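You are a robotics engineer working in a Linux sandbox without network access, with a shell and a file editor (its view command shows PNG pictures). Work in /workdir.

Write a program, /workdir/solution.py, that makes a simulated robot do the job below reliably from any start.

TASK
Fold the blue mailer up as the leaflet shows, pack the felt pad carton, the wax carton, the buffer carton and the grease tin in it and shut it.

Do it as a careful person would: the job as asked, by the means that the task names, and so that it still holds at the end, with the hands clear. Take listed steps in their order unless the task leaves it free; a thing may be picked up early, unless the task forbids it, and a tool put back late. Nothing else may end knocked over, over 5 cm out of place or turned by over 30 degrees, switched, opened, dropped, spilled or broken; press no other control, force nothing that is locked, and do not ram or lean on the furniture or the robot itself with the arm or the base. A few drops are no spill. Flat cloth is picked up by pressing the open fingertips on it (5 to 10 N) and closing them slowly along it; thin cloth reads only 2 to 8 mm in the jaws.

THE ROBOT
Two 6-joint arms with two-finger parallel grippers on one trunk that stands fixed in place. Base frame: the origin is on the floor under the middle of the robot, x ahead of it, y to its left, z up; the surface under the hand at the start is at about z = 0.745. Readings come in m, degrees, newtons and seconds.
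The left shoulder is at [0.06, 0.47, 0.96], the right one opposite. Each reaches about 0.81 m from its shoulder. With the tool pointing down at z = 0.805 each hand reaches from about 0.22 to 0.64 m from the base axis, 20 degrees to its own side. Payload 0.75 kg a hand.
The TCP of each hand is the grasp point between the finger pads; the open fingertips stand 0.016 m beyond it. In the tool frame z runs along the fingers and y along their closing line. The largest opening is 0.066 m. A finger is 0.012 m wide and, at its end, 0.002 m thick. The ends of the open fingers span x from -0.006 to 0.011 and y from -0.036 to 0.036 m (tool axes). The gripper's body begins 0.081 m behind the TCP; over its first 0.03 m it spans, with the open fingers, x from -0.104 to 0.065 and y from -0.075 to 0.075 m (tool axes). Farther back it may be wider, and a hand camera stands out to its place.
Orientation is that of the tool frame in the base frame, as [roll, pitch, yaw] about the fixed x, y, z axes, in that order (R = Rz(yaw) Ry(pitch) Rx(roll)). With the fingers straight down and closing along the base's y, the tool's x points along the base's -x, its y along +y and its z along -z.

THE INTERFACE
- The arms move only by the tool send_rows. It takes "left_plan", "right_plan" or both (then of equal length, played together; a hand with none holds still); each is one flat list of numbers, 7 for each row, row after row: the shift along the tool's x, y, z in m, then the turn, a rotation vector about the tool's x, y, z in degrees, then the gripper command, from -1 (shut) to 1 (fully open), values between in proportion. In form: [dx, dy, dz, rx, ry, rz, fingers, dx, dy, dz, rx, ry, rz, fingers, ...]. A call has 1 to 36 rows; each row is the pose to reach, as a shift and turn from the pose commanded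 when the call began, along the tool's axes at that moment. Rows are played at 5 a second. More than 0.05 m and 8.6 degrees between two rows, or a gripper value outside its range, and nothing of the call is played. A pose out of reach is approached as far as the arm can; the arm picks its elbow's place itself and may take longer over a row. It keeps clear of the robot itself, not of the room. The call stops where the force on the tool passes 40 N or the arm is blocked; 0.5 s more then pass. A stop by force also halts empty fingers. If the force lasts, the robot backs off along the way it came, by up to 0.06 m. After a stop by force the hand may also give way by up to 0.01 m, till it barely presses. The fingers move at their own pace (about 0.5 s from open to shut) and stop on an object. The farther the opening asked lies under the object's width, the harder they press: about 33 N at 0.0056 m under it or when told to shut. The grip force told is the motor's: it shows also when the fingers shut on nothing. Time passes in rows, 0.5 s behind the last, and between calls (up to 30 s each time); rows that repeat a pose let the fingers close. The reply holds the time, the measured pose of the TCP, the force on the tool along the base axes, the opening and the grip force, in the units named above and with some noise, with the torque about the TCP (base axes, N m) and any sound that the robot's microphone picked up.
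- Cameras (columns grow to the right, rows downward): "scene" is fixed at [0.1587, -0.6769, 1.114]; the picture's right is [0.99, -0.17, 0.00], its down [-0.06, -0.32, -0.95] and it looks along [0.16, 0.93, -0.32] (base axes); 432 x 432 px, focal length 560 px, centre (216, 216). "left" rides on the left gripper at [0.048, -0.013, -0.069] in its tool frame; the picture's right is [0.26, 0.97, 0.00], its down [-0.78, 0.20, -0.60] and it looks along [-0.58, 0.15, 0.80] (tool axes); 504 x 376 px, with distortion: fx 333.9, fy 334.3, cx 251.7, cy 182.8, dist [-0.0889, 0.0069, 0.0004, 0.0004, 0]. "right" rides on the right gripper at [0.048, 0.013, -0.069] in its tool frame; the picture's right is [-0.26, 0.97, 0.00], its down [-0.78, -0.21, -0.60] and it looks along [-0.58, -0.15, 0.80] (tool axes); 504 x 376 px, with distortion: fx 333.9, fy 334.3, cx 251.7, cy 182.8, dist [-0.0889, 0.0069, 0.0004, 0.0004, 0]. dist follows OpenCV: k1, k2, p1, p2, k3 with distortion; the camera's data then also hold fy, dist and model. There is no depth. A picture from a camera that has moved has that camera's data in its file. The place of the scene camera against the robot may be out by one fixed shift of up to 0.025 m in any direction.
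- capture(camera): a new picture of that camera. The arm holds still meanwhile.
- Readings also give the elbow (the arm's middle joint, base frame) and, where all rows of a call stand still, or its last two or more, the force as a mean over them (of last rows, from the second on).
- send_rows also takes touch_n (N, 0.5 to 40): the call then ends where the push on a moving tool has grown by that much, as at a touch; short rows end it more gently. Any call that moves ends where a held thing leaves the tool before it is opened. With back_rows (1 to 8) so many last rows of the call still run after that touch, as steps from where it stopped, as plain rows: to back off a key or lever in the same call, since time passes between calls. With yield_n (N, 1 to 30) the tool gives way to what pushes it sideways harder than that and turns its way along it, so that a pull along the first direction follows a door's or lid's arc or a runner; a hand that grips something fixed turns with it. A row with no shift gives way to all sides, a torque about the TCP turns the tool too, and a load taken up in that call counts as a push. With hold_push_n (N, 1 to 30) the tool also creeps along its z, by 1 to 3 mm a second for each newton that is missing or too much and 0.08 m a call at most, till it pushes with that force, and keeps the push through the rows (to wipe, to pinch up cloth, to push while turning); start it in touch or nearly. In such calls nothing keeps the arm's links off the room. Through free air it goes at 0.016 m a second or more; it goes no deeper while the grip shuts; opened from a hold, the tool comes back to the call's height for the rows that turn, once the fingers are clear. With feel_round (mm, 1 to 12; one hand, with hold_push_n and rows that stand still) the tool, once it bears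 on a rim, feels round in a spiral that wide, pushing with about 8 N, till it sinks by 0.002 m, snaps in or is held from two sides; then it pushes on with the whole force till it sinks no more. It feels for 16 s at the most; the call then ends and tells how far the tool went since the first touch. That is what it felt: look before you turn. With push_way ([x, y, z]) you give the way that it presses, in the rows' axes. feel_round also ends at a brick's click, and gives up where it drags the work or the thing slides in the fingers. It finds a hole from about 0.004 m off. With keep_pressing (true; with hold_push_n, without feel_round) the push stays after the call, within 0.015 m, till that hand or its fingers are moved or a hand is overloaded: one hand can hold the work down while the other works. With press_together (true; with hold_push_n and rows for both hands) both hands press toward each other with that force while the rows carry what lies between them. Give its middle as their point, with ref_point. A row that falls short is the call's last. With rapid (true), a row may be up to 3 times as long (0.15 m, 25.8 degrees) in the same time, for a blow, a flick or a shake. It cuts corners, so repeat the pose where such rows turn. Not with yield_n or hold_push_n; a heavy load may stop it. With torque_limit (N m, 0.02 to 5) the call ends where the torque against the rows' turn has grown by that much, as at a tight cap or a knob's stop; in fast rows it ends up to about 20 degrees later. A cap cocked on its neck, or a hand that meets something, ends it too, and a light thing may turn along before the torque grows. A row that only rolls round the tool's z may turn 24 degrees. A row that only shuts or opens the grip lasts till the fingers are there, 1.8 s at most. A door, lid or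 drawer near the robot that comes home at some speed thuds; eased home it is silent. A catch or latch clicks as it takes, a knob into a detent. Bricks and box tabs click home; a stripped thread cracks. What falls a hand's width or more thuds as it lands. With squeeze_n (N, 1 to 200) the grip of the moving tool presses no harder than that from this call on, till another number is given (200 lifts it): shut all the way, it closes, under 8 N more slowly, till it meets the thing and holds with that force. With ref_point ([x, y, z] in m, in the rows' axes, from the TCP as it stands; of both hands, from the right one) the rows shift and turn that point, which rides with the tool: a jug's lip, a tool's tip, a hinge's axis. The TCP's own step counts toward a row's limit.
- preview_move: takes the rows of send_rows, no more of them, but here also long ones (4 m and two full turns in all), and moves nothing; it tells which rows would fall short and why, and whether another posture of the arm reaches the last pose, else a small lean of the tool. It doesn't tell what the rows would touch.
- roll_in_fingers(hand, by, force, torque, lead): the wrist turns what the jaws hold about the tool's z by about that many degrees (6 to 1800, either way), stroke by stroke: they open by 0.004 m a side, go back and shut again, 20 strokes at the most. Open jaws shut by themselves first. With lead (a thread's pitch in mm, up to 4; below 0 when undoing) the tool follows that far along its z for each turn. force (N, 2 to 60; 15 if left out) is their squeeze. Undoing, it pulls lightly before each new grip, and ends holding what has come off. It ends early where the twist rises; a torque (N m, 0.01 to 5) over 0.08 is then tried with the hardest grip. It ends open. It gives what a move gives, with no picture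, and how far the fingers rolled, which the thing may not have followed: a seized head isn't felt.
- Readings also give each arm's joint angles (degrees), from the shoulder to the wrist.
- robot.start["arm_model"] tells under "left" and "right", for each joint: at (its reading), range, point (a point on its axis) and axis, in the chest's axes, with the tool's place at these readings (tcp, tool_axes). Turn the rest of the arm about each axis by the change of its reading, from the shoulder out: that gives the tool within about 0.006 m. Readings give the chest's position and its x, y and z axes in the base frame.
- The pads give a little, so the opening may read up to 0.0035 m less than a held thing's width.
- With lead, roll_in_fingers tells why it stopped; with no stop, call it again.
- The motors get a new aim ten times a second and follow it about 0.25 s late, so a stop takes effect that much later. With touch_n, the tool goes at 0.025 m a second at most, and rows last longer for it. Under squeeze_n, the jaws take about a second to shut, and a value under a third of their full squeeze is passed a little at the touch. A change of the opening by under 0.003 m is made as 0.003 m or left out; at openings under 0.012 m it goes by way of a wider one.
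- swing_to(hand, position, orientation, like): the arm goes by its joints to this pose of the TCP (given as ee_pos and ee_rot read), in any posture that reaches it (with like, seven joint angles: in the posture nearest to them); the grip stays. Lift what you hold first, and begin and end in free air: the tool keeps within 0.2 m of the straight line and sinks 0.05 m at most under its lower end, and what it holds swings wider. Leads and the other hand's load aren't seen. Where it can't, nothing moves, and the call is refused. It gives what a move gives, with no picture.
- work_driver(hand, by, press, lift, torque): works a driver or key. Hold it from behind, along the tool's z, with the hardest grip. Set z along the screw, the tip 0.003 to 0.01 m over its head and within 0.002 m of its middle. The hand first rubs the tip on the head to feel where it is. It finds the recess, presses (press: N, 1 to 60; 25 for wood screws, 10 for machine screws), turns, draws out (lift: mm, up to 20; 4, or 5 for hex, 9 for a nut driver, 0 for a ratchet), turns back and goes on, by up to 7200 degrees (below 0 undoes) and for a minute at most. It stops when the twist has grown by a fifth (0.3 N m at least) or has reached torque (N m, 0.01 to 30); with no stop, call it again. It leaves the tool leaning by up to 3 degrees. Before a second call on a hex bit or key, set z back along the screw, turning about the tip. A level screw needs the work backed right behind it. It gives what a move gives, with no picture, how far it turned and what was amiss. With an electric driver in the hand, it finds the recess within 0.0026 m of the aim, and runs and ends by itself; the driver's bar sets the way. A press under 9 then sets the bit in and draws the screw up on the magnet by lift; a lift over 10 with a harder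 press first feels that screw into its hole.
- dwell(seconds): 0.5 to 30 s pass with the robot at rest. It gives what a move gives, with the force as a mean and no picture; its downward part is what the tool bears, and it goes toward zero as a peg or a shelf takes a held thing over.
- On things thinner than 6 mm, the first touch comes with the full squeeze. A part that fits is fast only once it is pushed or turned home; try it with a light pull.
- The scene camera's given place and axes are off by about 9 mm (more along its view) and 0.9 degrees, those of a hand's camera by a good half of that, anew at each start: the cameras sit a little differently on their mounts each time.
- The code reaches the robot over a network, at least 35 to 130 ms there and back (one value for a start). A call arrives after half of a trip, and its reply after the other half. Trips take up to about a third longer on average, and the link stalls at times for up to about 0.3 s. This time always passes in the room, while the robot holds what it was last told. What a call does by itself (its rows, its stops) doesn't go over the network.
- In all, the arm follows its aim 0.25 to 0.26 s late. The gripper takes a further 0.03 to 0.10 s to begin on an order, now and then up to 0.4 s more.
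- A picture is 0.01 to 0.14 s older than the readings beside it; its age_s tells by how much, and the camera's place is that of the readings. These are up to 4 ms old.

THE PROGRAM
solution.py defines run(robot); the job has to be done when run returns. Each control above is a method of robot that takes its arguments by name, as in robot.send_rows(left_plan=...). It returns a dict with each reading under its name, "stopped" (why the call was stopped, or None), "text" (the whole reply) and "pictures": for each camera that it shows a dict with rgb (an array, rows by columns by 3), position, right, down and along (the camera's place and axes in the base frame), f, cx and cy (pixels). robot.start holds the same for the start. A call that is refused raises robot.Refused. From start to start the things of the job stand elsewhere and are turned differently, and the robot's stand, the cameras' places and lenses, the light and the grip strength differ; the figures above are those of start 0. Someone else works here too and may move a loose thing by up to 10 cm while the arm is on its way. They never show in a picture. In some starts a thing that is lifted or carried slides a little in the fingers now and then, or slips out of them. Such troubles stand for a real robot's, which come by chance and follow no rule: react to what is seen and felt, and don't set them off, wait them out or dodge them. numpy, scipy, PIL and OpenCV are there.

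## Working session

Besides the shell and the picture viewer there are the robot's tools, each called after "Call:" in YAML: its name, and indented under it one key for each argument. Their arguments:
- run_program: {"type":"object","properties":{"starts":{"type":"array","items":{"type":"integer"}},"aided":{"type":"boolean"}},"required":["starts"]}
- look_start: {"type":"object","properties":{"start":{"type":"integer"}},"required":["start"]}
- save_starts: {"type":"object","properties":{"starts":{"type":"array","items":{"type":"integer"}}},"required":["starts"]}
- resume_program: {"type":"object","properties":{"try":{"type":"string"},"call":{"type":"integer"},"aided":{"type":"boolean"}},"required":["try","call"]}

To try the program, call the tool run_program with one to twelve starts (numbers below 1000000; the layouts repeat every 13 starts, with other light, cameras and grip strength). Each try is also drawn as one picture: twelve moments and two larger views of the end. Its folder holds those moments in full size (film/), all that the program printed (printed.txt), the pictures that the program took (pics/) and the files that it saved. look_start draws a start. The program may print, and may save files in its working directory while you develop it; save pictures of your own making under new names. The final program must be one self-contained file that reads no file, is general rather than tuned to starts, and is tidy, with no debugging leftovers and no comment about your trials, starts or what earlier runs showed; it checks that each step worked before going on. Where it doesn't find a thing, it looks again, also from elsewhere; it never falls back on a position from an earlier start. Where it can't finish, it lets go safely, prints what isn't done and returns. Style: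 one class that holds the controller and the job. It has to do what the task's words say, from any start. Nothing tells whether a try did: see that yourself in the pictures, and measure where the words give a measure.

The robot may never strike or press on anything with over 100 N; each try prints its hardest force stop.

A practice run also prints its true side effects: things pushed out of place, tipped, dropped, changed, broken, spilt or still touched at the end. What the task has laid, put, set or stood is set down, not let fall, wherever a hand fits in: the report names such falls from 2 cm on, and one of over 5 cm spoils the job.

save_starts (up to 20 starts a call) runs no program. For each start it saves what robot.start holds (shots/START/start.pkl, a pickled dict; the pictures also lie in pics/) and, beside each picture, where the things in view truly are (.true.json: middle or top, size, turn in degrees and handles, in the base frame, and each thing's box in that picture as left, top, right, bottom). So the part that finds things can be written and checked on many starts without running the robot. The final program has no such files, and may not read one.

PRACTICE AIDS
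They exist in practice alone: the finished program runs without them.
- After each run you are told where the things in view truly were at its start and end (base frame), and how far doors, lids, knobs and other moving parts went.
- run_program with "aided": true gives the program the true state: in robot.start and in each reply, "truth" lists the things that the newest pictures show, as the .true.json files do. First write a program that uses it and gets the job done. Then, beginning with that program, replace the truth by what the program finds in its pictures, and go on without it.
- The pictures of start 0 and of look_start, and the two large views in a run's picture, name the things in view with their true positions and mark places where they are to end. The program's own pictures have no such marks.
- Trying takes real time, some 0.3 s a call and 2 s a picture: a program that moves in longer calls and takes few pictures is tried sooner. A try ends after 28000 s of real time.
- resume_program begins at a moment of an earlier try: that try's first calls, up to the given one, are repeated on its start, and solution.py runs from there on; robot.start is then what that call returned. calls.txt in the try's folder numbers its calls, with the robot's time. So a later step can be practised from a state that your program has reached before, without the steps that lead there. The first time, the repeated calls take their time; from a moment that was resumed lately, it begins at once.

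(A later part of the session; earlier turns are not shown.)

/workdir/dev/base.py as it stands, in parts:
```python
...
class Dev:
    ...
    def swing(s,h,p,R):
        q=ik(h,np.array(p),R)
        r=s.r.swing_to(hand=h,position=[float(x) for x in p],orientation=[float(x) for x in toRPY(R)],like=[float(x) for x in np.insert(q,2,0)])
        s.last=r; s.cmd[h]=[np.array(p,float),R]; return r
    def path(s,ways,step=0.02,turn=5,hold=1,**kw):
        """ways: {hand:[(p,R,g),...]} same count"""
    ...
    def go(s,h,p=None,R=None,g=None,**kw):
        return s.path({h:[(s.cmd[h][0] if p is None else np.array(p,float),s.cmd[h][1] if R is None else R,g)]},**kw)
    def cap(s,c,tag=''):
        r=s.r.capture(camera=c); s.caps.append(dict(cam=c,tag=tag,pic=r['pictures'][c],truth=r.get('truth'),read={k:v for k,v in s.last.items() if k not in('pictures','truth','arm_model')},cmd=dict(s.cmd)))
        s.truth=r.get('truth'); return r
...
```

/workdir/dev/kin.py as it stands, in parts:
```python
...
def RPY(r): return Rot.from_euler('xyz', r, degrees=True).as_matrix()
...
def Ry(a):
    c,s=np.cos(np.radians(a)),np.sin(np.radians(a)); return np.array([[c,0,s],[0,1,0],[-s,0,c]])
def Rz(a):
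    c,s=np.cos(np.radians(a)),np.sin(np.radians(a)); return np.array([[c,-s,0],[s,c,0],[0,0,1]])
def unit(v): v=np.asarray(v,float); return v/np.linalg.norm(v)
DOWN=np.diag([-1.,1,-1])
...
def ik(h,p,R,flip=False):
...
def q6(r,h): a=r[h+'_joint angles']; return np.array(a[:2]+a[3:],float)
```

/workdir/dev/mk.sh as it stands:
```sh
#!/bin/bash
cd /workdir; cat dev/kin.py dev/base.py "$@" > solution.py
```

Call:
run_program:
  starts: [4]
  aided: true

```text
start 4: the program ran to its end; ended at 39 s after 29 calls; force stops 0; side effects: none; picture: runs/003_start4/film.png
truly, at the start (base frame, m): blue mailer middle [0.386, 0.152, 0.746], turned -84.0 degrees; felt pad carton middle [0.424, -0.345, 0.763], turned -169.0 degrees; blue mailer inside top [0.389, 0.152, 0.748], turned -84.0 degrees; wax carton middle [0.411, -0.278, 0.763], turned -169.0 degrees; buffer carton middle [0.398, -0.213, 0.763], turned -169.0 degrees; grease tin middle [0.343, -0.153, 0.763], turned -169.0 degrees; blue mailer front wall middle [0.292, 0.143, 0.746], turned to 0.0 degrees (shut 90.0, open 0.0); blue mailer right front ear middle [0.306, 0.016, 0.746], turned to -0.0 degrees (shut 90.0, open 0.0); blue mailer right outer wall middle [0.399, 0.017, 0.746], turned to 0.0 degrees (shut 90.0, open 0.0); blue mailer right wall top middle [0.402, -0.019, 0.746], turned to 0.0 degrees (shut 90.0, open 0.0); blue mailer back wall middle [0.479, 0.161, 0.746], turned to -0.0 degrees (shut 90.0, open 0.0); spares board middle [0.405, -0.249, 0.749], turned -169.0 degrees; blue mailer right back ear middle [0.49, 0.034, 0.746], turned to 0.0 degrees (shut 90.0, open 0.0); blue mailer left front ear middle [0.281, 0.27, 0.746], turned to -0.0 degrees (shut 90.0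, open 0.0); blue mailer right inner wall middle [0.406, -0.054, 0.746], turned to 0.0 degrees (shut 90.0, open 0.0); blue mailer left outer wall middle [0.372, 0.287, 0.746], turned to 0.0 degrees (shut 90.0, open 0.0)
truly, at the end (base frame, m): blue mailer middle [0.386, 0.152, 0.746], turned -84.0 degrees; felt pad carton middle [0.424, -0.345, 0.763], turned -169.0 degrees; blue mailer inside top [0.389, 0.152, 0.748], turned -84.0 degrees; wax carton middle [0.411, -0.278, 0.763], turned -169.0 degrees; buffer carton middle [0.398, -0.213, 0.763], turned -169.0 degrees; grease tin middle [0.343, -0.153, 0.763], turned -169.0 degrees; blue mailer front wall middle [0.292, 0.143, 0.746], turned to 0.0 degrees (shut 90.0, open 0.0); blue mailer right outer wall middle [0.399, 0.017, 0.746], turned to 0.0 degrees (shut 90.0, open 0.0); blue mailer right front ear middle [0.306, 0.016, 0.746], turned to -0.0 degrees (shut 90.0, open 0.0); blue mailer back wall middle [0.479, 0.161, 0.746], turned to -0.0 degrees (shut 90.0, open 0.0); blue mailer right wall top middle [0.402, -0.019, 0.746], turned to 0.0 degrees (shut 90.0, open 0.0); blue mailer right back ear middle [0.49, 0.034, 0.746], turned to 0.0 degrees (shut 90.0, open 0.0); blue mailer left outer wall middle [0.372, 0.287, 0.746], turned to 0.0 degrees (shut 90.0, open 0.0); blue mailer left front ear middle [0.281, 0.27, 0.746], turned to -0.0 degrees (shut 90.0, open 0.0); blue mailer right inner wall middle [0.406, -0.054, 0.746], turned to 0.0 degrees (shut 90.0, open 0.0); blue mailer left back ear middle [0.465, 0.288, 0.746], turned to 0.0 degrees (shut 90.0, open 0.0)
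truly, parts that move: blue mailer front wall turns from 90 (shut) to 0 (open) degrees: 0 at the start, 0 to 0 on the way, 0 at the end; blue mailer right front ear turns from 90 (shut) to 0 (open) degrees: -0 at the start, -0 to -0 on the way, -0 at the end; blue mailer right outer wall turns from 90 (shut) to 0 (open) degrees: 0 at the start, 0 to 0 on the way, 0 at the end; blue mailer right wall top turns from 90 (shut) to 0 (open) degrees: 0 at the start, 0 to 0 on the way, 0 at the end; blue mailer back wall turns from 90 (shut) to 0 (open) degrees: -0 at the start, -0 to -0 on the way, -0 at the end; blue mailer right back ear turns from 90 (shut) to 0 (open) degrees: 0 at the start, 0 to 0 on the way, 0 at the end; blue mailer left front ear turns from 90 (shut) to 0 (open) degrees: -0 at the start, -0 to -0 on the way, -0 at the end; blue mailer right inner wall turns from 90 (shut) to 0 (open) degrees: 0 at the start, 0 to 0 on the way, 0 at the end
 l p [329.3 198.1 990.2] err [-0.7 -1.9 -9.8] [ 1.1  1.1 -0. ] F [6.5, -8.1, 0.9] w 0.066  M[0.386, 0.152, 0.746] -84 t0
 r p [ 331.2 -200.4  990. ] err [  1.2  -0.4 -10. ] [-1.   1.2  0. ] F [6.8, 6.4, 1.0] w 0.066  M[0.386, 0.152, 0.746] -84 t0
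```

```bash
cd /workdir; cat > dev/sheet.py <<'EOF'
import sys,pickle,cv2,numpy as np,glob
def sheet(run,sel=None,cols=3,scale=1.0,gamma=1.0,out='/tmp/a.png'):
    d=glob.glob(f'/workdir/runs/{int(run):03d}_*')[0]
    C=pickle.load(open(d+'/caps.pkl','rb'))
    idx=list(range(len(C))) if sel is None else sel
    ims=[]
    for i in idx:
        c=C[i]; im=c['pic']['rgb'][:,:,::-1]
        if c['cam']!='scene' and c['pic']['down'][2]>0: im=im[::-1,::-1]
        if c['cam']=='scene': im=cv2.resize(np.ascontiguousarray(im),(376,376),interpolation=cv2.INTER_AREA); im=np.pad(im,((0,0),(64,64),(0,0)))
        im=(255*(im/255.)**gamma).astype(np.uint8); im=cv2.resize(im,None,fx=scale,fy=scale,interpolation=cv2.INTER_CUBIC if scale>1 else cv2.INTER_AREA)
        cv2.putText(im,f"{i} {c['cam'][0]} {c['tag']}",(3,14),0,0.5,(0,255,255),1); ims.append(im)
    while len(ims)%cols: ims.append(np.zeros_like(ims[0]))
    cv2.imwrite(out,np.vstack([np.hstack(ims[r:r+cols]) for r in range(0,len(ims),cols)]))
if __name__=='__main__':
    a=sys.argv
    sel=None if len(a)<3 or a[2]=='all' else list(eval(a[2]))
    sheet(a[1],sel,int(a[3]) if len(a)>3 else 3,float(a[4]) if len(a)>4 else 1,float(a[5]) if len(a)>5 else 1)
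EOF
python3 dev/sheet.py 3 "[0,2,4,6,7,8,9,10,11]" 3 1 0.55
```

```text
(no output)
```

View /tmp/a.png

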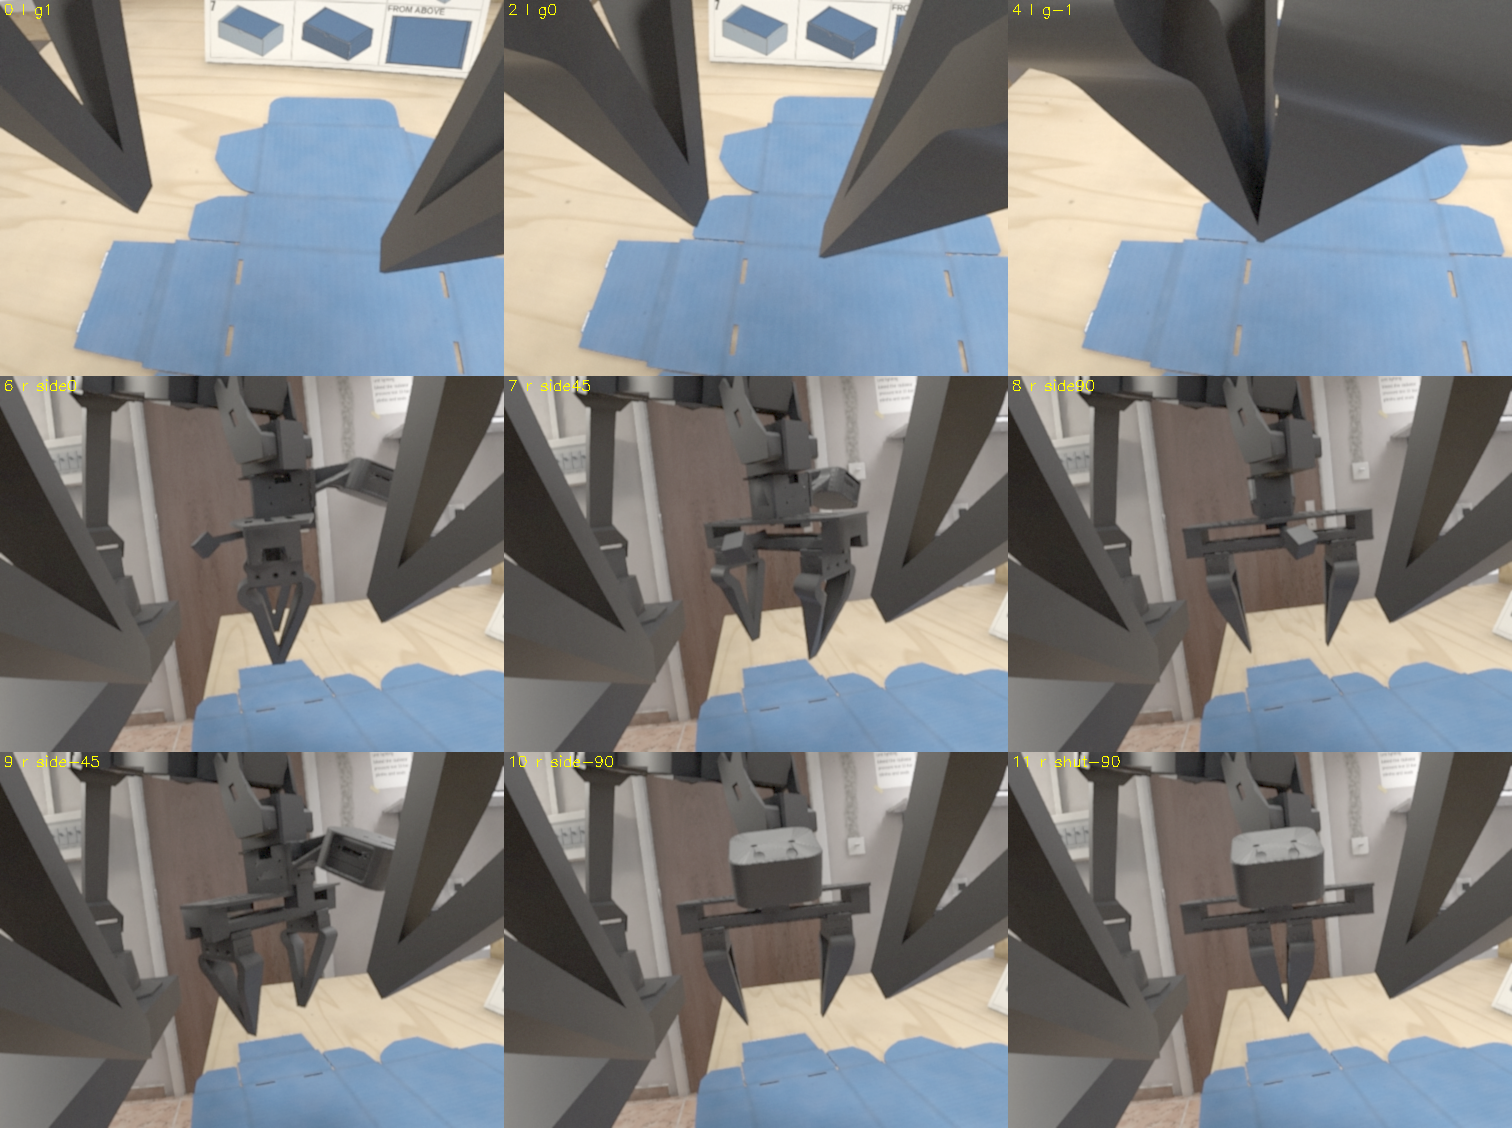

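```bash
cd /workdir; cat > dev/cam.py <<'EOF'
import numpy as np,cv2
def camR(p): return np.column_stack([p['right'],p['down'],p['along']])
def Kof(p): return np.array([[p['f'],0,p['cx']],[0,p.get('fy',p['f']),p['cy']],[0,0,1.]])
def proj(p,X,pos=None,R=None):
    pos=p['position'] if pos is None else pos; R=camR(p) if R is None else R
    c=(np.asarray(X,float)-pos)@R; z=c[...,2]; x=c[...,0]/z; y=c[...,1]/z
    k=p.get('dist',np.zeros(5)); r2=x*x+y*y; f=1+k[0]*r2+k[1]*r2*r2+k[4]*r2**3
    xd=x*f+2*k[2]*x*y+k[3]*(r2+2*x*x); yd=y*f+k[2]*(r2+2*y*y)+2*k[3]*x*y
    return np.stack([p['f']*xd+p['cx'],p.get('fy',p['f'])*yd+p['cy']],-1)
def rays(p,uv,R=None):
    R=camR(p) if R is None else R
    n=cv2.undistortPoints(np.asarray(uv,float).reshape(-1,1,2),Kof(p),np.asarray(p.get('dist',np.zeros(5)),float)).reshape(-1,2)
    return np.c_[n,np.ones(len(n))]@R.T
def rect(p,o,a,b,ra,rb,res,pos=None,R=None):
    A=np.arange(ra[0],ra[1],res); B=np.arange(rb[0],rb[1],res)
    X=np.asarray(o)+A[None,:,None]*np.asarray(a)+B[:,None,None]*np.asarray(b)
    uv=proj(p,X,pos,R).astype(np.float32)
    return cv2.remap(np.ascontiguousarray(p['rgb'][:,:,::-1]),uv[...,0],uv[...,1],cv2.INTER_CUBIC)
EOF
python3 - <<'EOF'
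import sys,pickle; sys.path.insert(0,'dev')
from kin import *; from cam import *
C=pickle.load(open('runs/003_start4/caps.pkl','rb'))
out=[]
for i,ax,off in [(12,0,0),(11,1,0),(8,1,0)]:
    c=C[i]; p=np.array(c['read']['left_ee_pos']); R=RPY(c['read']['left_ee_rot'])
    im=rect(c['pic'],p,R[:,ax],R[:,2],(-.125,.085),(-.24,.04),0.0004)
    im=(255*(im/255.)**0.5).astype(np.uint8)
    for x in range(-120,90,20):
        X=int((x+125)/.4); cv2.line(im,(X,0),(X,im.shape[0]),(0,160,0),1); cv2.putText(im,str(x),(X+1,12),0,.4,(0,255,255))
    for z in range(-220,40,20):
        Z=int((z+240)/.4); cv2.line(im,(0,Z),(im.shape[1],Z),(0,160,0),1); cv2.putText(im,str(z),(0,Z-2),0,.4,(0,255,255))
    out.append(im)
cv2.imwrite('/tmp/a.png',np.hstack(out))
EOF
```

```text
(no output)
```

View /tmp/a.png

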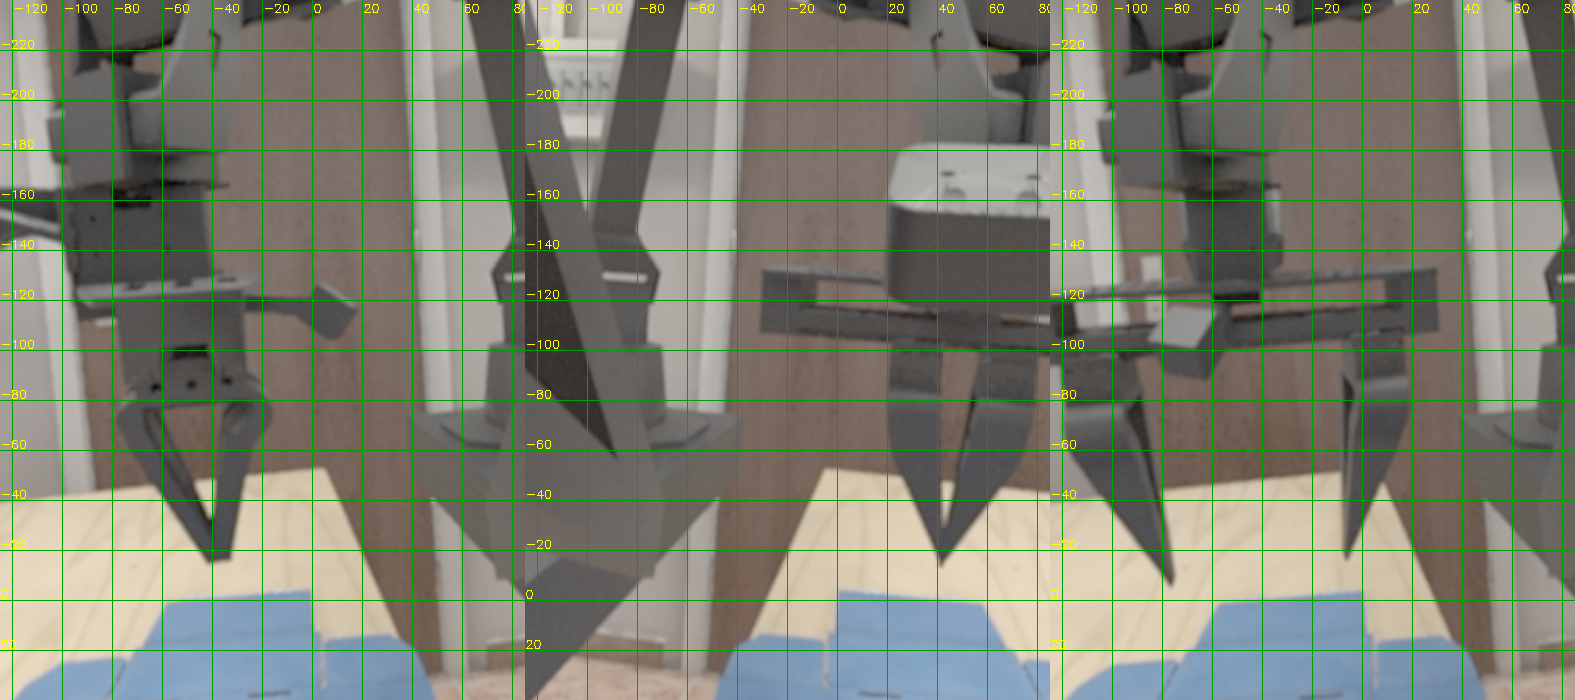

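```bash
cd /workdir; cat > dev/e2.py <<'EOF'
def exp(d):
    d.swing('right',[0.25,-0.3,1.0],DOWN)
    d.swing('left',[0.33,0.2,1.0],DOWN)
    m=np.array([0.386,0.152,0.748]); M=Rz(6)
    def look(h,u,v,dist,tilt,yaw,tag=''):
        # camera axis on point (u,v), aimed a little above the picture's middle
        R=Rz(yaw)@Ry(tilt)@DOWN; a=R@unit([-0.25,0.0,0.97]); c=m+M@[u,v,0]-a*dist
        p=c-R@[0.048,0,-0.069]
        if ik(h,p,R) is None: print('no reach',h,u,v); return
        d.go(h,p,R,1,hold=3); d.cap(h,tag)
    for a in [(0.05,0,.42,10,6),(0.05,0,.36,-10,6),(0.0,0.12,.25,10,6),(0,-0.12,.25,10,6),(0.2,0,.25,-5,6),(0.15,0.1,.22,0,-20),(0.15,-0.1,.22,0,20),(-0.07,0,.25,20,6),(0,0,.35,10,-45),(0,0,.35,10,-85),(0,0,.35,10,45),(0,0,.35,10,85),(0,-.15,.2,0,-80),(0,.15,.2,0,80),(0.05,0,.3,-20,-30),(0.05,0,.3,-20,30)]:
        look('left',*a)
    d.swing('left',[0.3,0.45,1.0],DOWN)
    d.swing('right',[0.3,-0.05,1.0],DOWN)
    for a in [(0.0,0,.36,0,40),(0.05,-0.1,.3,-10,20),(0.0,-0.12,.25,10,6),(0,-0.05,.3,-20,60),(0,0,.25,-30,60),(0,-0.1,.3,-10,90),(0,-0.1,.3,-10,120),(0,-0.1,.3,10,-20)]:
        look('right',*a)
EOF
dev/mk.sh dev/e2.py
```

```text
(no output)
```

Call:
run_program:
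  starts: [4]

```text
start 4: the program ran to its end; ended at 75 s after 39 calls; force stops 0; side effects: none; picture: runs/004_start4/film.png
truly, at the start (base frame, m): blue mailer middle [0.386, 0.152, 0.746], turned -84.0 degrees; felt pad carton middle [0.424, -0.345, 0.763], turned -169.0 degrees; blue mailer inside top [0.389, 0.152, 0.748], turned -84.0 degrees; wax carton middle [0.411, -0.278, 0.763], turned -169.0 degrees; buffer carton middle [0.398, -0.213, 0.763], turned -169.0 degrees; grease tin middle [0.343, -0.153, 0.763], turned -169.0 degrees; blue mailer front wall middle [0.292, 0.143, 0.746], turned to 0.0 degrees (shut 90.0, open 0.0); blue mailer right front ear middle [0.306, 0.016, 0.746], turned to -0.0 degrees (shut 90.0, open 0.0); blue mailer right outer wall middle [0.399, 0.017, 0.746], turned to 0.0 degrees (shut 90.0, open 0.0); blue mailer right wall top middle [0.402, -0.019, 0.746], turned to 0.0 degrees (shut 90.0, open 0.0); blue mailer back wall middle [0.479, 0.161, 0.746], turned to -0.0 degrees (shut 90.0, open 0.0); spares board middle [0.405, -0.249, 0.749], turned -169.0 degrees; blue mailer right back ear middle [0.49, 0.034, 0.746], turned to 0.0 degrees (shut 90.0, open 0.0); blue mailer left front ear middle [0.281, 0.27, 0.746], turned to -0.0 degrees (shut 90.0, open 0.0); blue mailer right inner wall middle [0.406, -0.054, 0.746], turned to 0.0 degrees (shut 90.0, open 0.0); blue mailer left outer wall middle [0.372, 0.287, 0.746], turned to 0.0 degrees (shut 90.0, open 0.0)
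truly, at the end (base frame, m): blue mailer middle [0.386, 0.152, 0.746], turned -84.0 degrees; felt pad carton middle [0.424, -0.345, 0.763], turned -169.0 degrees; blue mailer inside top [0.389, 0.152, 0.748], turned -84.0 degrees; wax carton middle [0.411, -0.278, 0.763], turned -169.0 degrees; buffer carton middle [0.398, -0.213, 0.763], turned -169.0 degrees; grease tin middle [0.343, -0.153, 0.763], turned -169.0 degrees; blue mailer right wall top middle [0.402, -0.019, 0.746], turned to 0.0 degrees (shut 90.0, open 0.0); blue mailer right outer wall middle [0.399, 0.017, 0.746], turned to 0.0 degrees (shut 90.0, open 0.0); blue mailer right inner wall middle [0.406, -0.054, 0.746], turned to 0.0 degrees (shut 90.0, open 0.0); blue mailer right front ear middle [0.306, 0.016, 0.746], turned to -0.0 degrees (shut 90.0, open 0.0); blue mailer right back ear middle [0.49, 0.034, 0.746], turned to 0.0 degrees (shut 90.0, open 0.0); blue mailer front wall middle [0.292, 0.143, 0.746], turned to 0.0 degrees (shut 90.0, open 0.0); blue mailer left inner wall middle [0.365, 0.358, 0.746], turned to 0.0 degrees (shut 90.0, open 0.0); blue mailer back wall middle [0.479, 0.161, 0.746], turned to -0.0 degrees (shut 90.0, open 0.0); blue mailer right lid wing middle [0.583, 0.054, 0.746], turned to 0.0 degrees (shut 90.0, open 0.0); blue mailer left wall top middle [0.369, 0.323, 0.746], turned to 0.0 degrees (shut 90.0, open 0.0)
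truly, parts that move: blue mailer front wall turns from 90 (shut) to 0 (open) degrees: 0 at the start, 0 to 0 on the way, 0 at the end; blue mailer right front ear turns from 90 (shut) to 0 (open) degrees: -0 at the start, -0 to -0 on the way, -0 at the end; blue mailer right outer wall turns from 90 (shut) to 0 (open) degrees: 0 at the start, 0 to 0 on the way, 0 at the end; blue mailer right wall top turns from 90 (shut) to 0 (open) degrees: 0 at the start, 0 to 0 on the way, 0 at the end; blue mailer back wall turns from 90 (shut) to 0 (open) degrees: -0 at the start, -0 to -0 on the way, -0 at the end; blue mailer right back ear turns from 90 (shut) to 0 (open) degrees: 0 at the start, 0 to 0 on the way, 0 at the end; blue mailer left front ear turns from 90 (shut) to 0 (open) degrees: -0 at the start, -0 to -0 on the way, -0 at the end; blue mailer right inner wall turns from 90 (shut) to 0 (open) degrees: 0 at the start, 0 to 0 on the way, 0 at the end
no reach left 0.05 0
no reach left 0.15 -0.1
no reach right 0.0 0
no reach right 0.05 -0.1
no reach right 0.0 -0.12
no reach right 0 -0.1
no reach right 0 -0.1
```

```bash
cd /workdir; python3 dev/sheet.py 4 all 5 0.62
```

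```text
(no output)
```

View /tmp/a.png

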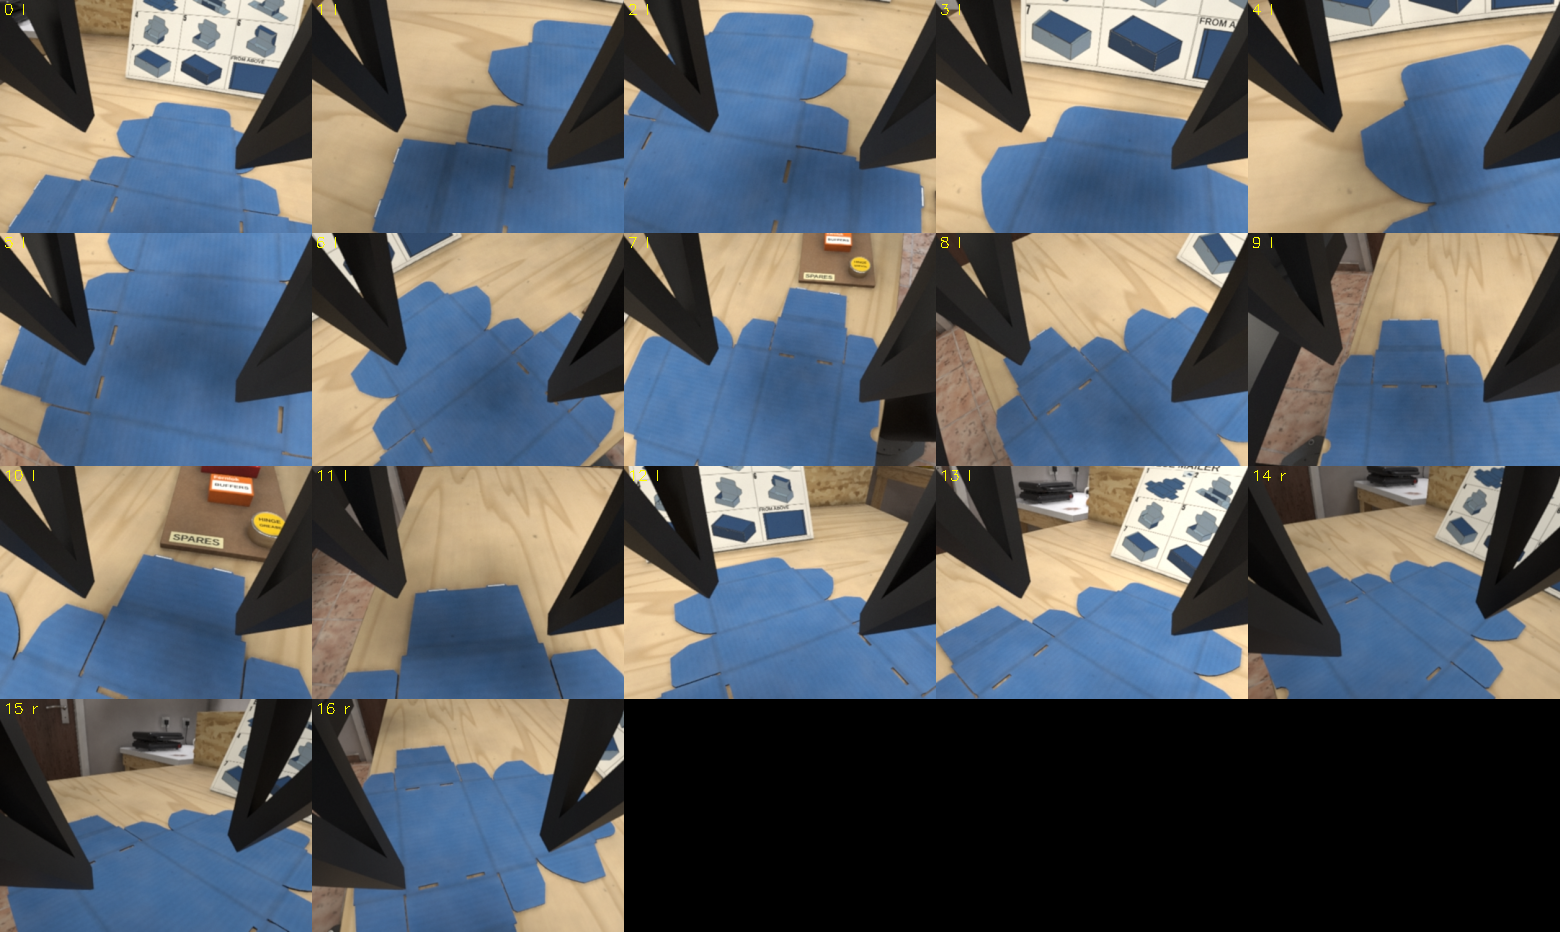

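```bash
cd /workdir; cat > dev/outline.py <<'EOF'
import sys,pickle; sys.path.insert(0,'/workdir/dev')
from kin import *; from cam import *
from scipy.spatial import cKDTree
from scipy.optimize import least_squares
HALF=[(-126.5,9),(-126.5,100),(-124,100),(-120,140),(-105,155),(-64,155),(-61.5,155),(-61.5,168),(-58,168),(-58,239),(58,239),(58,168),(61.5,168),(61.5,155),(64,155),(105,155),(120,140),(124,100),(128,93),(135,115),(160,135),(200,148),(220,145),(243,92),(246,85),(290,82),(300,75),(305,62)]
def dense(half,step=1.0):
    P=np.array(half,float); P=np.vstack([P,P[::-1]*[1,-1]]); Q=np.roll(P,-1,0); pts=[];nr=[]
    for a,b in zip(P,Q):
        L=np.linalg.norm(b-a)
        if L<1e-6: continue
        n=max(int(L/step),1); t=(np.arange(n)+.5)/n; pts.append(a+t[:,None]*(b-a)); d=(b-a)/L; nr.append(np.tile([-d[1],d[0]],(n,1)))
    return np.vstack(pts)/1000,np.vstack(nr)
def edges(p):
    f=cv2.GaussianBlur(p['rgb'].astype(np.float32),(0,0),0.8); r,g,b=f[...,0],f[...,1],f[...,2]
    m=((b-r)/(b+r+20)>0.15)&(b>40)
    n,l,st,_=cv2.connectedComponentsWithStats(m.astype(np.uint8)); m=(l==1+np.argmax(st[1:,4]))
    dark=cv2.dilate(((f.max(2)<55)&~m).astype(np.uint8),np.ones((1,1)))
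    dark=cv2.dilate(cv2.morphologyEx(dark,cv2.MORPH_OPEN,np.ones((4,4))),np.ones((9,9)))
    cs,_=cv2.findContours(m.astype(np.uint8),cv2.RETR_EXTERNAL,cv2.CHAIN_APPROX_NONE); c=max(cs,key=len)[:,0]
    ok=(dark[c[:,1],c[:,0]]==0)&(c[:,0]>2)&(c[:,1]>2)&(c[:,0]<m.shape[1]-3)&(c[:,1]<m.shape[0]-3)
    return c[ok].astype(float)
def fit(p,uv,m,M,half,z=0.0):
    pts,nr=dense(half); T=cKDTree(pts); ry=rays(p,uv,np.eye(3))
    pos=M.T@(p['position']-m); R=M.T@camR(p)
    def plane(x):
        d=ry@(Rot.from_rotvec(x[3:]).as_matrix()@R).T; o=pos+x[:3]; t=(z-o[2])/d[:,2]; return (o+t[:,None]*d)[:,:2]
    x=np.zeros(6)
    for sc in [.03,.02,.015,.01,.01,.005,.005,.003,.003,.002,.002,.001,.001,.001]:
        _,j=T.query(plane(x))
        x=least_squares(lambda x:np.r_[((plane(x)-pts[j])*nr[j]).sum(1),x[:3]*sc*30,x[3:]*sc*5],x,loss='cauchy',f_scale=sc).x
    e=((plane(x)-pts[j])*nr[j]).sum(1)
    return pos+x[:3],Rot.from_rotvec(x[3:]).as_matrix()@R,x,np.median(abs(e)),plane(x)
if __name__=='__main__':
    C=pickle.load(open('/workdir/runs/004_start4/caps.pkl','rb')); m=np.array([.386,.152,.748]); M=Rz(6)
    ims=[]
    for i,c in enumerate(C):
        p=c['pic']; pos,R,x,e,P=fit(p,edges(p),m,M,HALF); print(i,(x[:3]*1000).round(1),np.degrees(x[3:]).round(1),round(e*1000,2))
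        im=rect(p,[0,0,0],[1,0,0],[0,1,0],(-.14,.32),(0,.26),.0003,pos,R).astype(float); im2=rect(p,[0,0,0],[1,0,0],[0,-1,0],(-.14,.32),(0,.26),.0003,pos,R).astype(float)
        for a in (im,im2):
            a[cv2.dilate(cv2.morphologyEx((a.max(2)<50).astype(np.uint8),cv2.MORPH_OPEN,np.ones((15,15))),np.ones((21,21)))>0]=np.nan
            if e<0.0012 and i not in (12,13,14,15): ims.append(a.astype(np.float32))
    im=np.nan_to_num(np.nanmedian(ims,0)).astype(np.uint8).copy()
    for x in range(-140,320,20):
        X=int((x+140)/.3); im[::4,X]=(0,0,255); cv2.putText(im,str(x),(X+1,12),0,.4,(0,255,255))
    for z in range(0,260,20):
        Z=int(z/.3); im[Z,::4]=(0,0,255); cv2.putText(im,str(z),(0,Z-2),0,.4,(0,255,255))
    cv2.imwrite('/tmp/a.png',im)
EOF
python3 dev/outline.py 2>&1 | grep -v Warn
```

```text
0 [  3.2   0.2 -10. ] [ 3.6 -1.7 -1.8] 1.02
1 [ -3.8   7.4 -10.2] [ 2.7 -0.7 -4. ] 0.8
2 [ -3.5   0.8 -13.2] [ 2.8 -1.8 -0.6] 0.97
3 [ 2.  15.9 -0.3] [ 0.6  1.  -4.1] 0.45
4 [ -3.5  -0.4 -10.5] [ 4.3 -1.1 -2.1] 0.75
5 [-43.  138.2  -6.5] [-17.3  -7.3 -16.2] 3.21
6 [ 2.7  9.8 -5.7] [ 2.4 -0.7 -1.6] 1.06
7 [ 8.9  9.9 -1. ] [ 2.7 -0.5 -1.6] 0.85
8 [ -1.6  -9.6 -11.7] [ 4.1 -0.9 -2. ] 0.82
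9 [-18.3 -14.6 -14.6] [ 4.7 -3.3 -3.4] 0.55
10 [ 7.4  6.1 -8.4] [ 1.9 -1.1 -1.8] 0.86
11 [ -8.5  -6.3 -11.7] [ 4.4 -1.3 -4.4] 0.77
12 [ 4.3 -2.1 -8.5] [ 3.9 -1.4 -2.4] 1.12
13 [ 2.1  3.2 -7.1] [ 2.9 -1.9 -2.3] 1.04
14 [-1.4 14.2 -0.5] [-6.2 -6.2  5.7] 0.98
15 [-1.4  5.4 -4.2] [-5.1 -6.8  7.5] 0.86
16 [-1.4 13.3 -1.6] [-6.1 -5.6  5. ] 1.67
```

View /tmp/a.png

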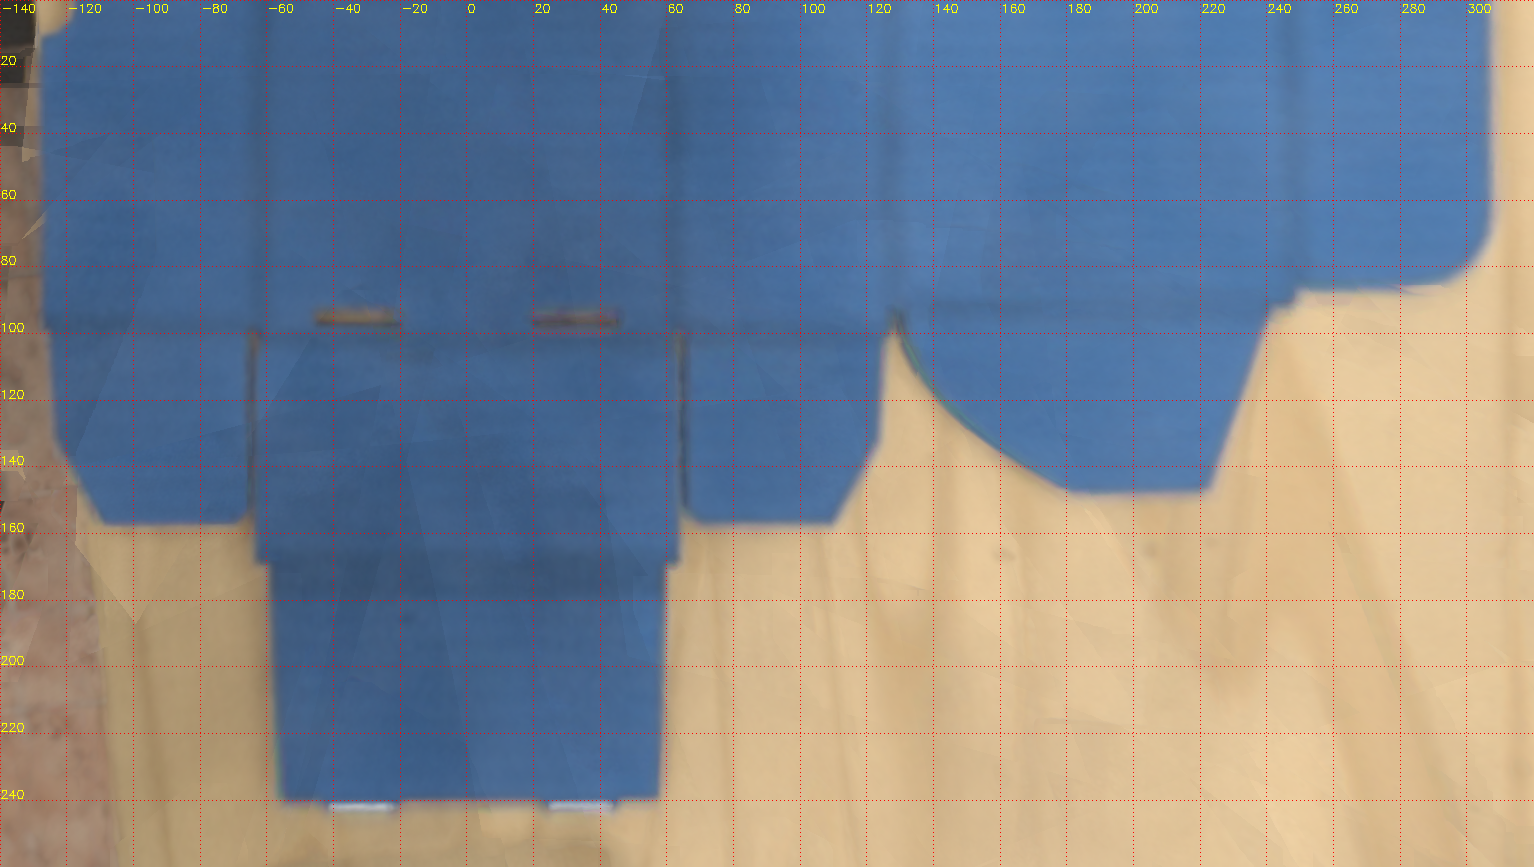

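```bash
cd /workdir; cat > dev/outline2.py <<'EOF'
import sys,pickle; sys.path.insert(0,'/workdir/dev')
from outline import *
from scipy.ndimage import map_coordinates
HALF=[(-126.5,10),(-126.5,99),(-124.5,100),(-122.5,131),(-109,155.3),(-67,155.3),(-63,155.3),(-63,168),(-59,168),(-56.5,239.2),(56.5,239.2),(59,168),(63,168),(63,155.3),(67,155.3),(109,155.3),(122.5,131),(124.5,100),(128,93),(132,106),(141,119),(158,133),(179,146),(221,146),(239,92),(246,91),(247,86.5),(285,85),(295,82.5),(302,75),(304.6,65)]
TH=0.003
def samples(half,step=3.0):
    P=np.array(half,float); n=len(P); I=list(range(n))+list(range(n))[::-1]; S=[1]*n+[-1]*n
    out=[]
    for k in range(2*n):
        k2=(k+1)%(2*n); a=P[I[k]]*[1,S[k]]; b=P[I[k2]]*[1,S[k2]]; L=np.linalg.norm(b-a)
        if L<8.5 or k2==0: continue
        m=max(int((L-4)/step),1)
        for t in (2+(np.arange(m)+.5)/m*(L-4))/L: out.append((I[k],S[k],I[k2],S[k2],t))
    return np.array(out)
def pts_of(half,S):
    P=np.array(half,float)/1000; a=P[S[:,0].astype(int)]*np.c_[np.ones(len(S)),S[:,1]]; b=P[S[:,2].astype(int)]*np.c_[np.ones(len(S)),S[:,3]]
    d=b-a; d/=np.linalg.norm(d,axis=1)[:,None]
    return np.c_[a+S[:,4:5]*(b-a),np.zeros(len(S))],np.c_[-d[:,1],d[:,0],np.zeros(len(S))]
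def measure(p,X,N,pos,R,rng):
    f=p['rgb'].astype(np.float32); F=f[...,2]-f[...,0]
    uv=proj(p,X,pos,R); t=proj(p,X+np.cross(N,[0,0,1])*1e-3,pos,R)-uv; n=np.c_[-t[:,1],t[:,0]]; n/=np.linalg.norm(n,axis=1)[:,None]
    n*=np.sign(((proj(p,X+N*1e-3,pos,R)-uv)*n).sum(1))[:,None]
    s=np.arange(-rng-3,rng+3.01,.5); Q=uv[:,None]+s[None,:,None]*n[:,None]
    ok=(Q[...,0].min(1)>1)&(Q[...,1].min(1)>1)&(Q[...,0].max(1)<502)&(Q[...,1].max(1)<374)&(((X-pos)@R)[:,2]>0.03)
    g=map_coordinates(cv2.GaussianBlur(F,(0,0),.7),[Q[...,1],Q[...,0]],order=1); br=map_coordinates(f.max(2),[Q[...,1],Q[...,0]],order=1)
    hi=g[:,:3].mean(1); lo=g[:,-3:].mean(1); ok&=(hi>30)&(lo<hi-40)&(br[:,-3:].mean(1)>70)
    fr=np.clip((g-lo[:,None])/np.maximum(hi-lo,1)[:,None],-.2,1.2); off=s[0]-.25+fr.sum(1)*.5
    k=np.argmax(fr<.5,1); i=np.arange(len(k)); k=np.maximum(k,1); off=s[k-1]+.5*(fr[i,k-1]-.5)/np.maximum(fr[i,k-1]-fr[i,k],1e-3)
    return ok&(abs(off)<=rng),uv+off[:,None]*n,n
def lower(X,N,pos): return X-np.outer(((pos-X)*N).sum(1)>0,[0,0,1])*TH
def refine(p,pos,R,half):
    S=samples(half); X,N=pts_of(half,S)
    for rng in (8,5,3,3):
        Xl=lower(X,N,pos); ok,uv,n=measure(p,Xl,N,pos,R,rng)
        f=lambda x:((proj(p,Xl[ok],pos+x[:3],Rot.from_rotvec(x[3:]).as_matrix()@R)-uv[ok])*n[ok]).sum(1)
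        s=least_squares(f,np.zeros(6),loss='cauchy',f_scale=rng/5); pos=pos+s.x[:3]; R=Rot.from_rotvec(s.x[3:]).as_matrix()@R
    return pos,R,ok,uv,n,np.median(abs(s.fun))
if __name__=='__main__':
    C=pickle.load(open('/workdir/runs/004_start4/caps.pkl','rb')); m=np.array([.386,.152,.748]); M=Rz(6)
    st=[]
    for i,c in enumerate(C):
        p=c['pic']
        if i==5: p=dict(p); Rc=Rot.from_rotvec(np.radians([3,-1,-2])).as_matrix()@camR(p); p['right'],p['down'],p['along']=Rc.T
        pos,R,x,e,P=fit(p,edges(p),m,M,HALF); st.append([pos,R])
    half=np.array(HALF)
    for it in range(2):
        S=samples(half); obs=[]
        for i,c in enumerate(C):
            pos,R,ok,uv,n,e=refine(c['pic'],*st[i],half); st[i]=[pos,R]; obs.append((ok,uv,n))
            if it: print(i,ok.sum(),round(e,2),end='; ')
        if it==1: break
        def f(x):
            h=half+x[:half.size].reshape(-1,2)*1000; X,N=pts_of(h,S); o=[x[:half.size]*300,np.array([h[0,0]+126.5,h[1,0]+126.5,h[9,1]-239.2,h[10,1]-239.2,h[-1,0]-304.6,h[9,0]+h[10,0]])*3]
            for i,c in enumerate(C):
                y=x[half.size+6*i:][:6]; ok,uv,n=obs[i]; pos,R=st[i]
                o.append(((proj(c['pic'],lower(X,N,pos)[ok],pos+y[:3],Rot.from_rotvec(y[3:]).as_matrix()@R)-uv[ok])*n[ok]).sum(1))
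            return np.concatenate(o)
        s=least_squares(f,np.zeros(half.size+6*len(C)),loss='soft_l1',f_scale=.4,max_nfev=12,x_scale=0.001); half=half+s.x[:half.size].reshape(-1,2)*1000
    print(); print([tuple(float(v) for v in r) for r in half.round(1)])
    pickle.dump((half,st),open('/tmp/st.pkl','wb'))
    for i,c in enumerate(C):
        h=c['cam']; pos,R=st[i]; pos=m+M@pos; R=M@R; p=c['pic']; Rt=RPY(c['read'][h+'_ee_rot']); pt=np.array(c['read'][h+'_ee_pos'])
        dR=R@camR(p).T; tcp=pos+dR@(pt-p['position'])
        print(i,h[0],q6(c['read'],h).round(0),'dtcp',((tcp-pt)*1000).round(1),'base',Rot.from_matrix(dR).as_rotvec(degrees=True).round(1),'tool',(Rt.T@Rot.from_matrix(dR).as_rotvec(degrees=True)).round(1))
EOF
python3 dev/outline2.py 2>&1 | grep -v Warn
```

```text
0 261 0.07; 1 187 0.13; 2 199 0.07; 3 118 0.08; 4 129 0.08; 5 107 0.1; 6 257 0.08; 7 200 0.09; 8 219 0.07; 9 168 0.1; 10 133 0.22; 11 121 0.17; 12 197 0.09; 13 256 0.1; 14 247 0.09; 15 186 0.06; 16 302 0.09; 
[(-126.3, 9.9), (-126.5, 98.9), (-124.6, 100.0), (-122.4, 132.2), (-108.7, 157.3), (-67.0, 157.3), (-63.0, 155.3), (-63.0, 168.0), (-59.1, 168.0), (-55.9, 239.2), (55.9, 239.2), (59.0, 168.0), (62.9, 168.0), (63.1, 155.3), (67.1, 157.3), (108.6, 157.2), (122.4, 132.0), (124.2, 100.2), (129.2, 92.7), (133.3, 105.7), (142.0, 119.1), (157.6, 133.3), (180.1, 147.8), (219.9, 147.7), (239.5, 92.0), (246.0, 91.0), (247.3, 87.1), (285.3, 87.0), (295.2, 83.7), (302.4, 75.4), (304.5, 65.0)]
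0 l [52. 11. 86. -8. 79. 59.] dtcp [ 5.9  4.8 -7. ] base [ 3.3 -0.9 -1.9] tool [-2.8 -1.3  2.4]
1 l [28. 15. 98.  6. 75. 32.] dtcp [-0.6  6.3 -6.5] base [ 2.7  0.7 -3.1] tool [-3.3  0.4  2.6]
2 l [ 48.  57.  26.   8. 104.  55.] dtcp [  0.3   6.2 -10.7] base [ 2.9 -0.7 -1.5] tool [-3.  -1.1  0.9]
3 l [32. 51. 40. -3. 87. 38.] dtcp [  1.4   4.8 -10. ] base [ 3.6  0.3 -1.5] tool [-3.5 -0.2  1.7]
4 l [24. 35. 74. -0. 74.  4.] dtcp [ 1.4  5.1 -6.9] base [ 3.2  1.4 -2.5] tool [-2.6  2.3  2.4]
5 l [40. 31. 78. 14. 87. 44.] dtcp [ -1.1   5.1 -10.1] base [ 3.  -0.2 -3. ] tool [-3.8 -0.5  1.7]
6 l [ 44.  31.  56.  -0. 105.  -1.] dtcp [ 4.   7.9 -6.8] base [ 3.1 -0.1 -1.6] tool [-2.6  2.1  1.1]
7 l [ 47.  29.  60.  -6. 101. -38.] dtcp [ 7.   7.4 -6.1] base [ 3.4 -0.3 -1.5] tool [-0.9  3.4  1.3]
8 l [39. 22. 71. 10. 90. 83.] dtcp [ 0.7  3.  -9.9] base [ 3.  -0.5 -2.1] tool [-2.1 -2.6  1.6]
9 l [ 40.  16.  80.   8.  81. 123.] dtcp [ -0.9   0.1 -11. ] base [ 3.4 -1.3 -2.4] tool [ 0.6 -3.5  2.4]
10 l [ 54.  55.  39.   0.  87. -26.] dtcp [ 5.9  6.9 -9.4] base [ 2.9 -1.  -2. ] tool [-1.6  2.7  2. ]
11 l [ 29.  11. 116.   0.  55. 109.] dtcp [-0.4  2.2 -8.2] base [ 3.   0.1 -3.5] tool [-0.6 -3.   3.5]
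12 l [ 44.  -0. 117.  -7.  46.  19.] dtcp [ 6.4  3.8 -9.6] base [ 3.5 -0.6 -3. ] tool [-2.2  1.2  3.9]
13 l [ 60.  23.  84. -21.  76.  95.] dtcp [ 7.1  3.3 -5. ] base [ 3.1 -1.4 -2. ] tool [-1.2 -2.9  2.5]
14 r [60. 29. 73.  0. 59.  0.] dtcp [ 2.   9.8 -4.1] base [-5.  -6.8  6.6] tool [ 5.8  1.  -8.9]
15 r [63. 36. 75. -2. 40.  5.] dtcp [-4.1 11.5 -3.6] base [-4.7 -7.1  7.6] tool [  3.7   0.5 -10.8]
16 r [ 52.  41.  49.   6.  84. -38.] dtcp [ 0.9  7.9 -6.5] base [-5.6 -5.8  5. ] tool [ 5.   5.7 -5.8]
```

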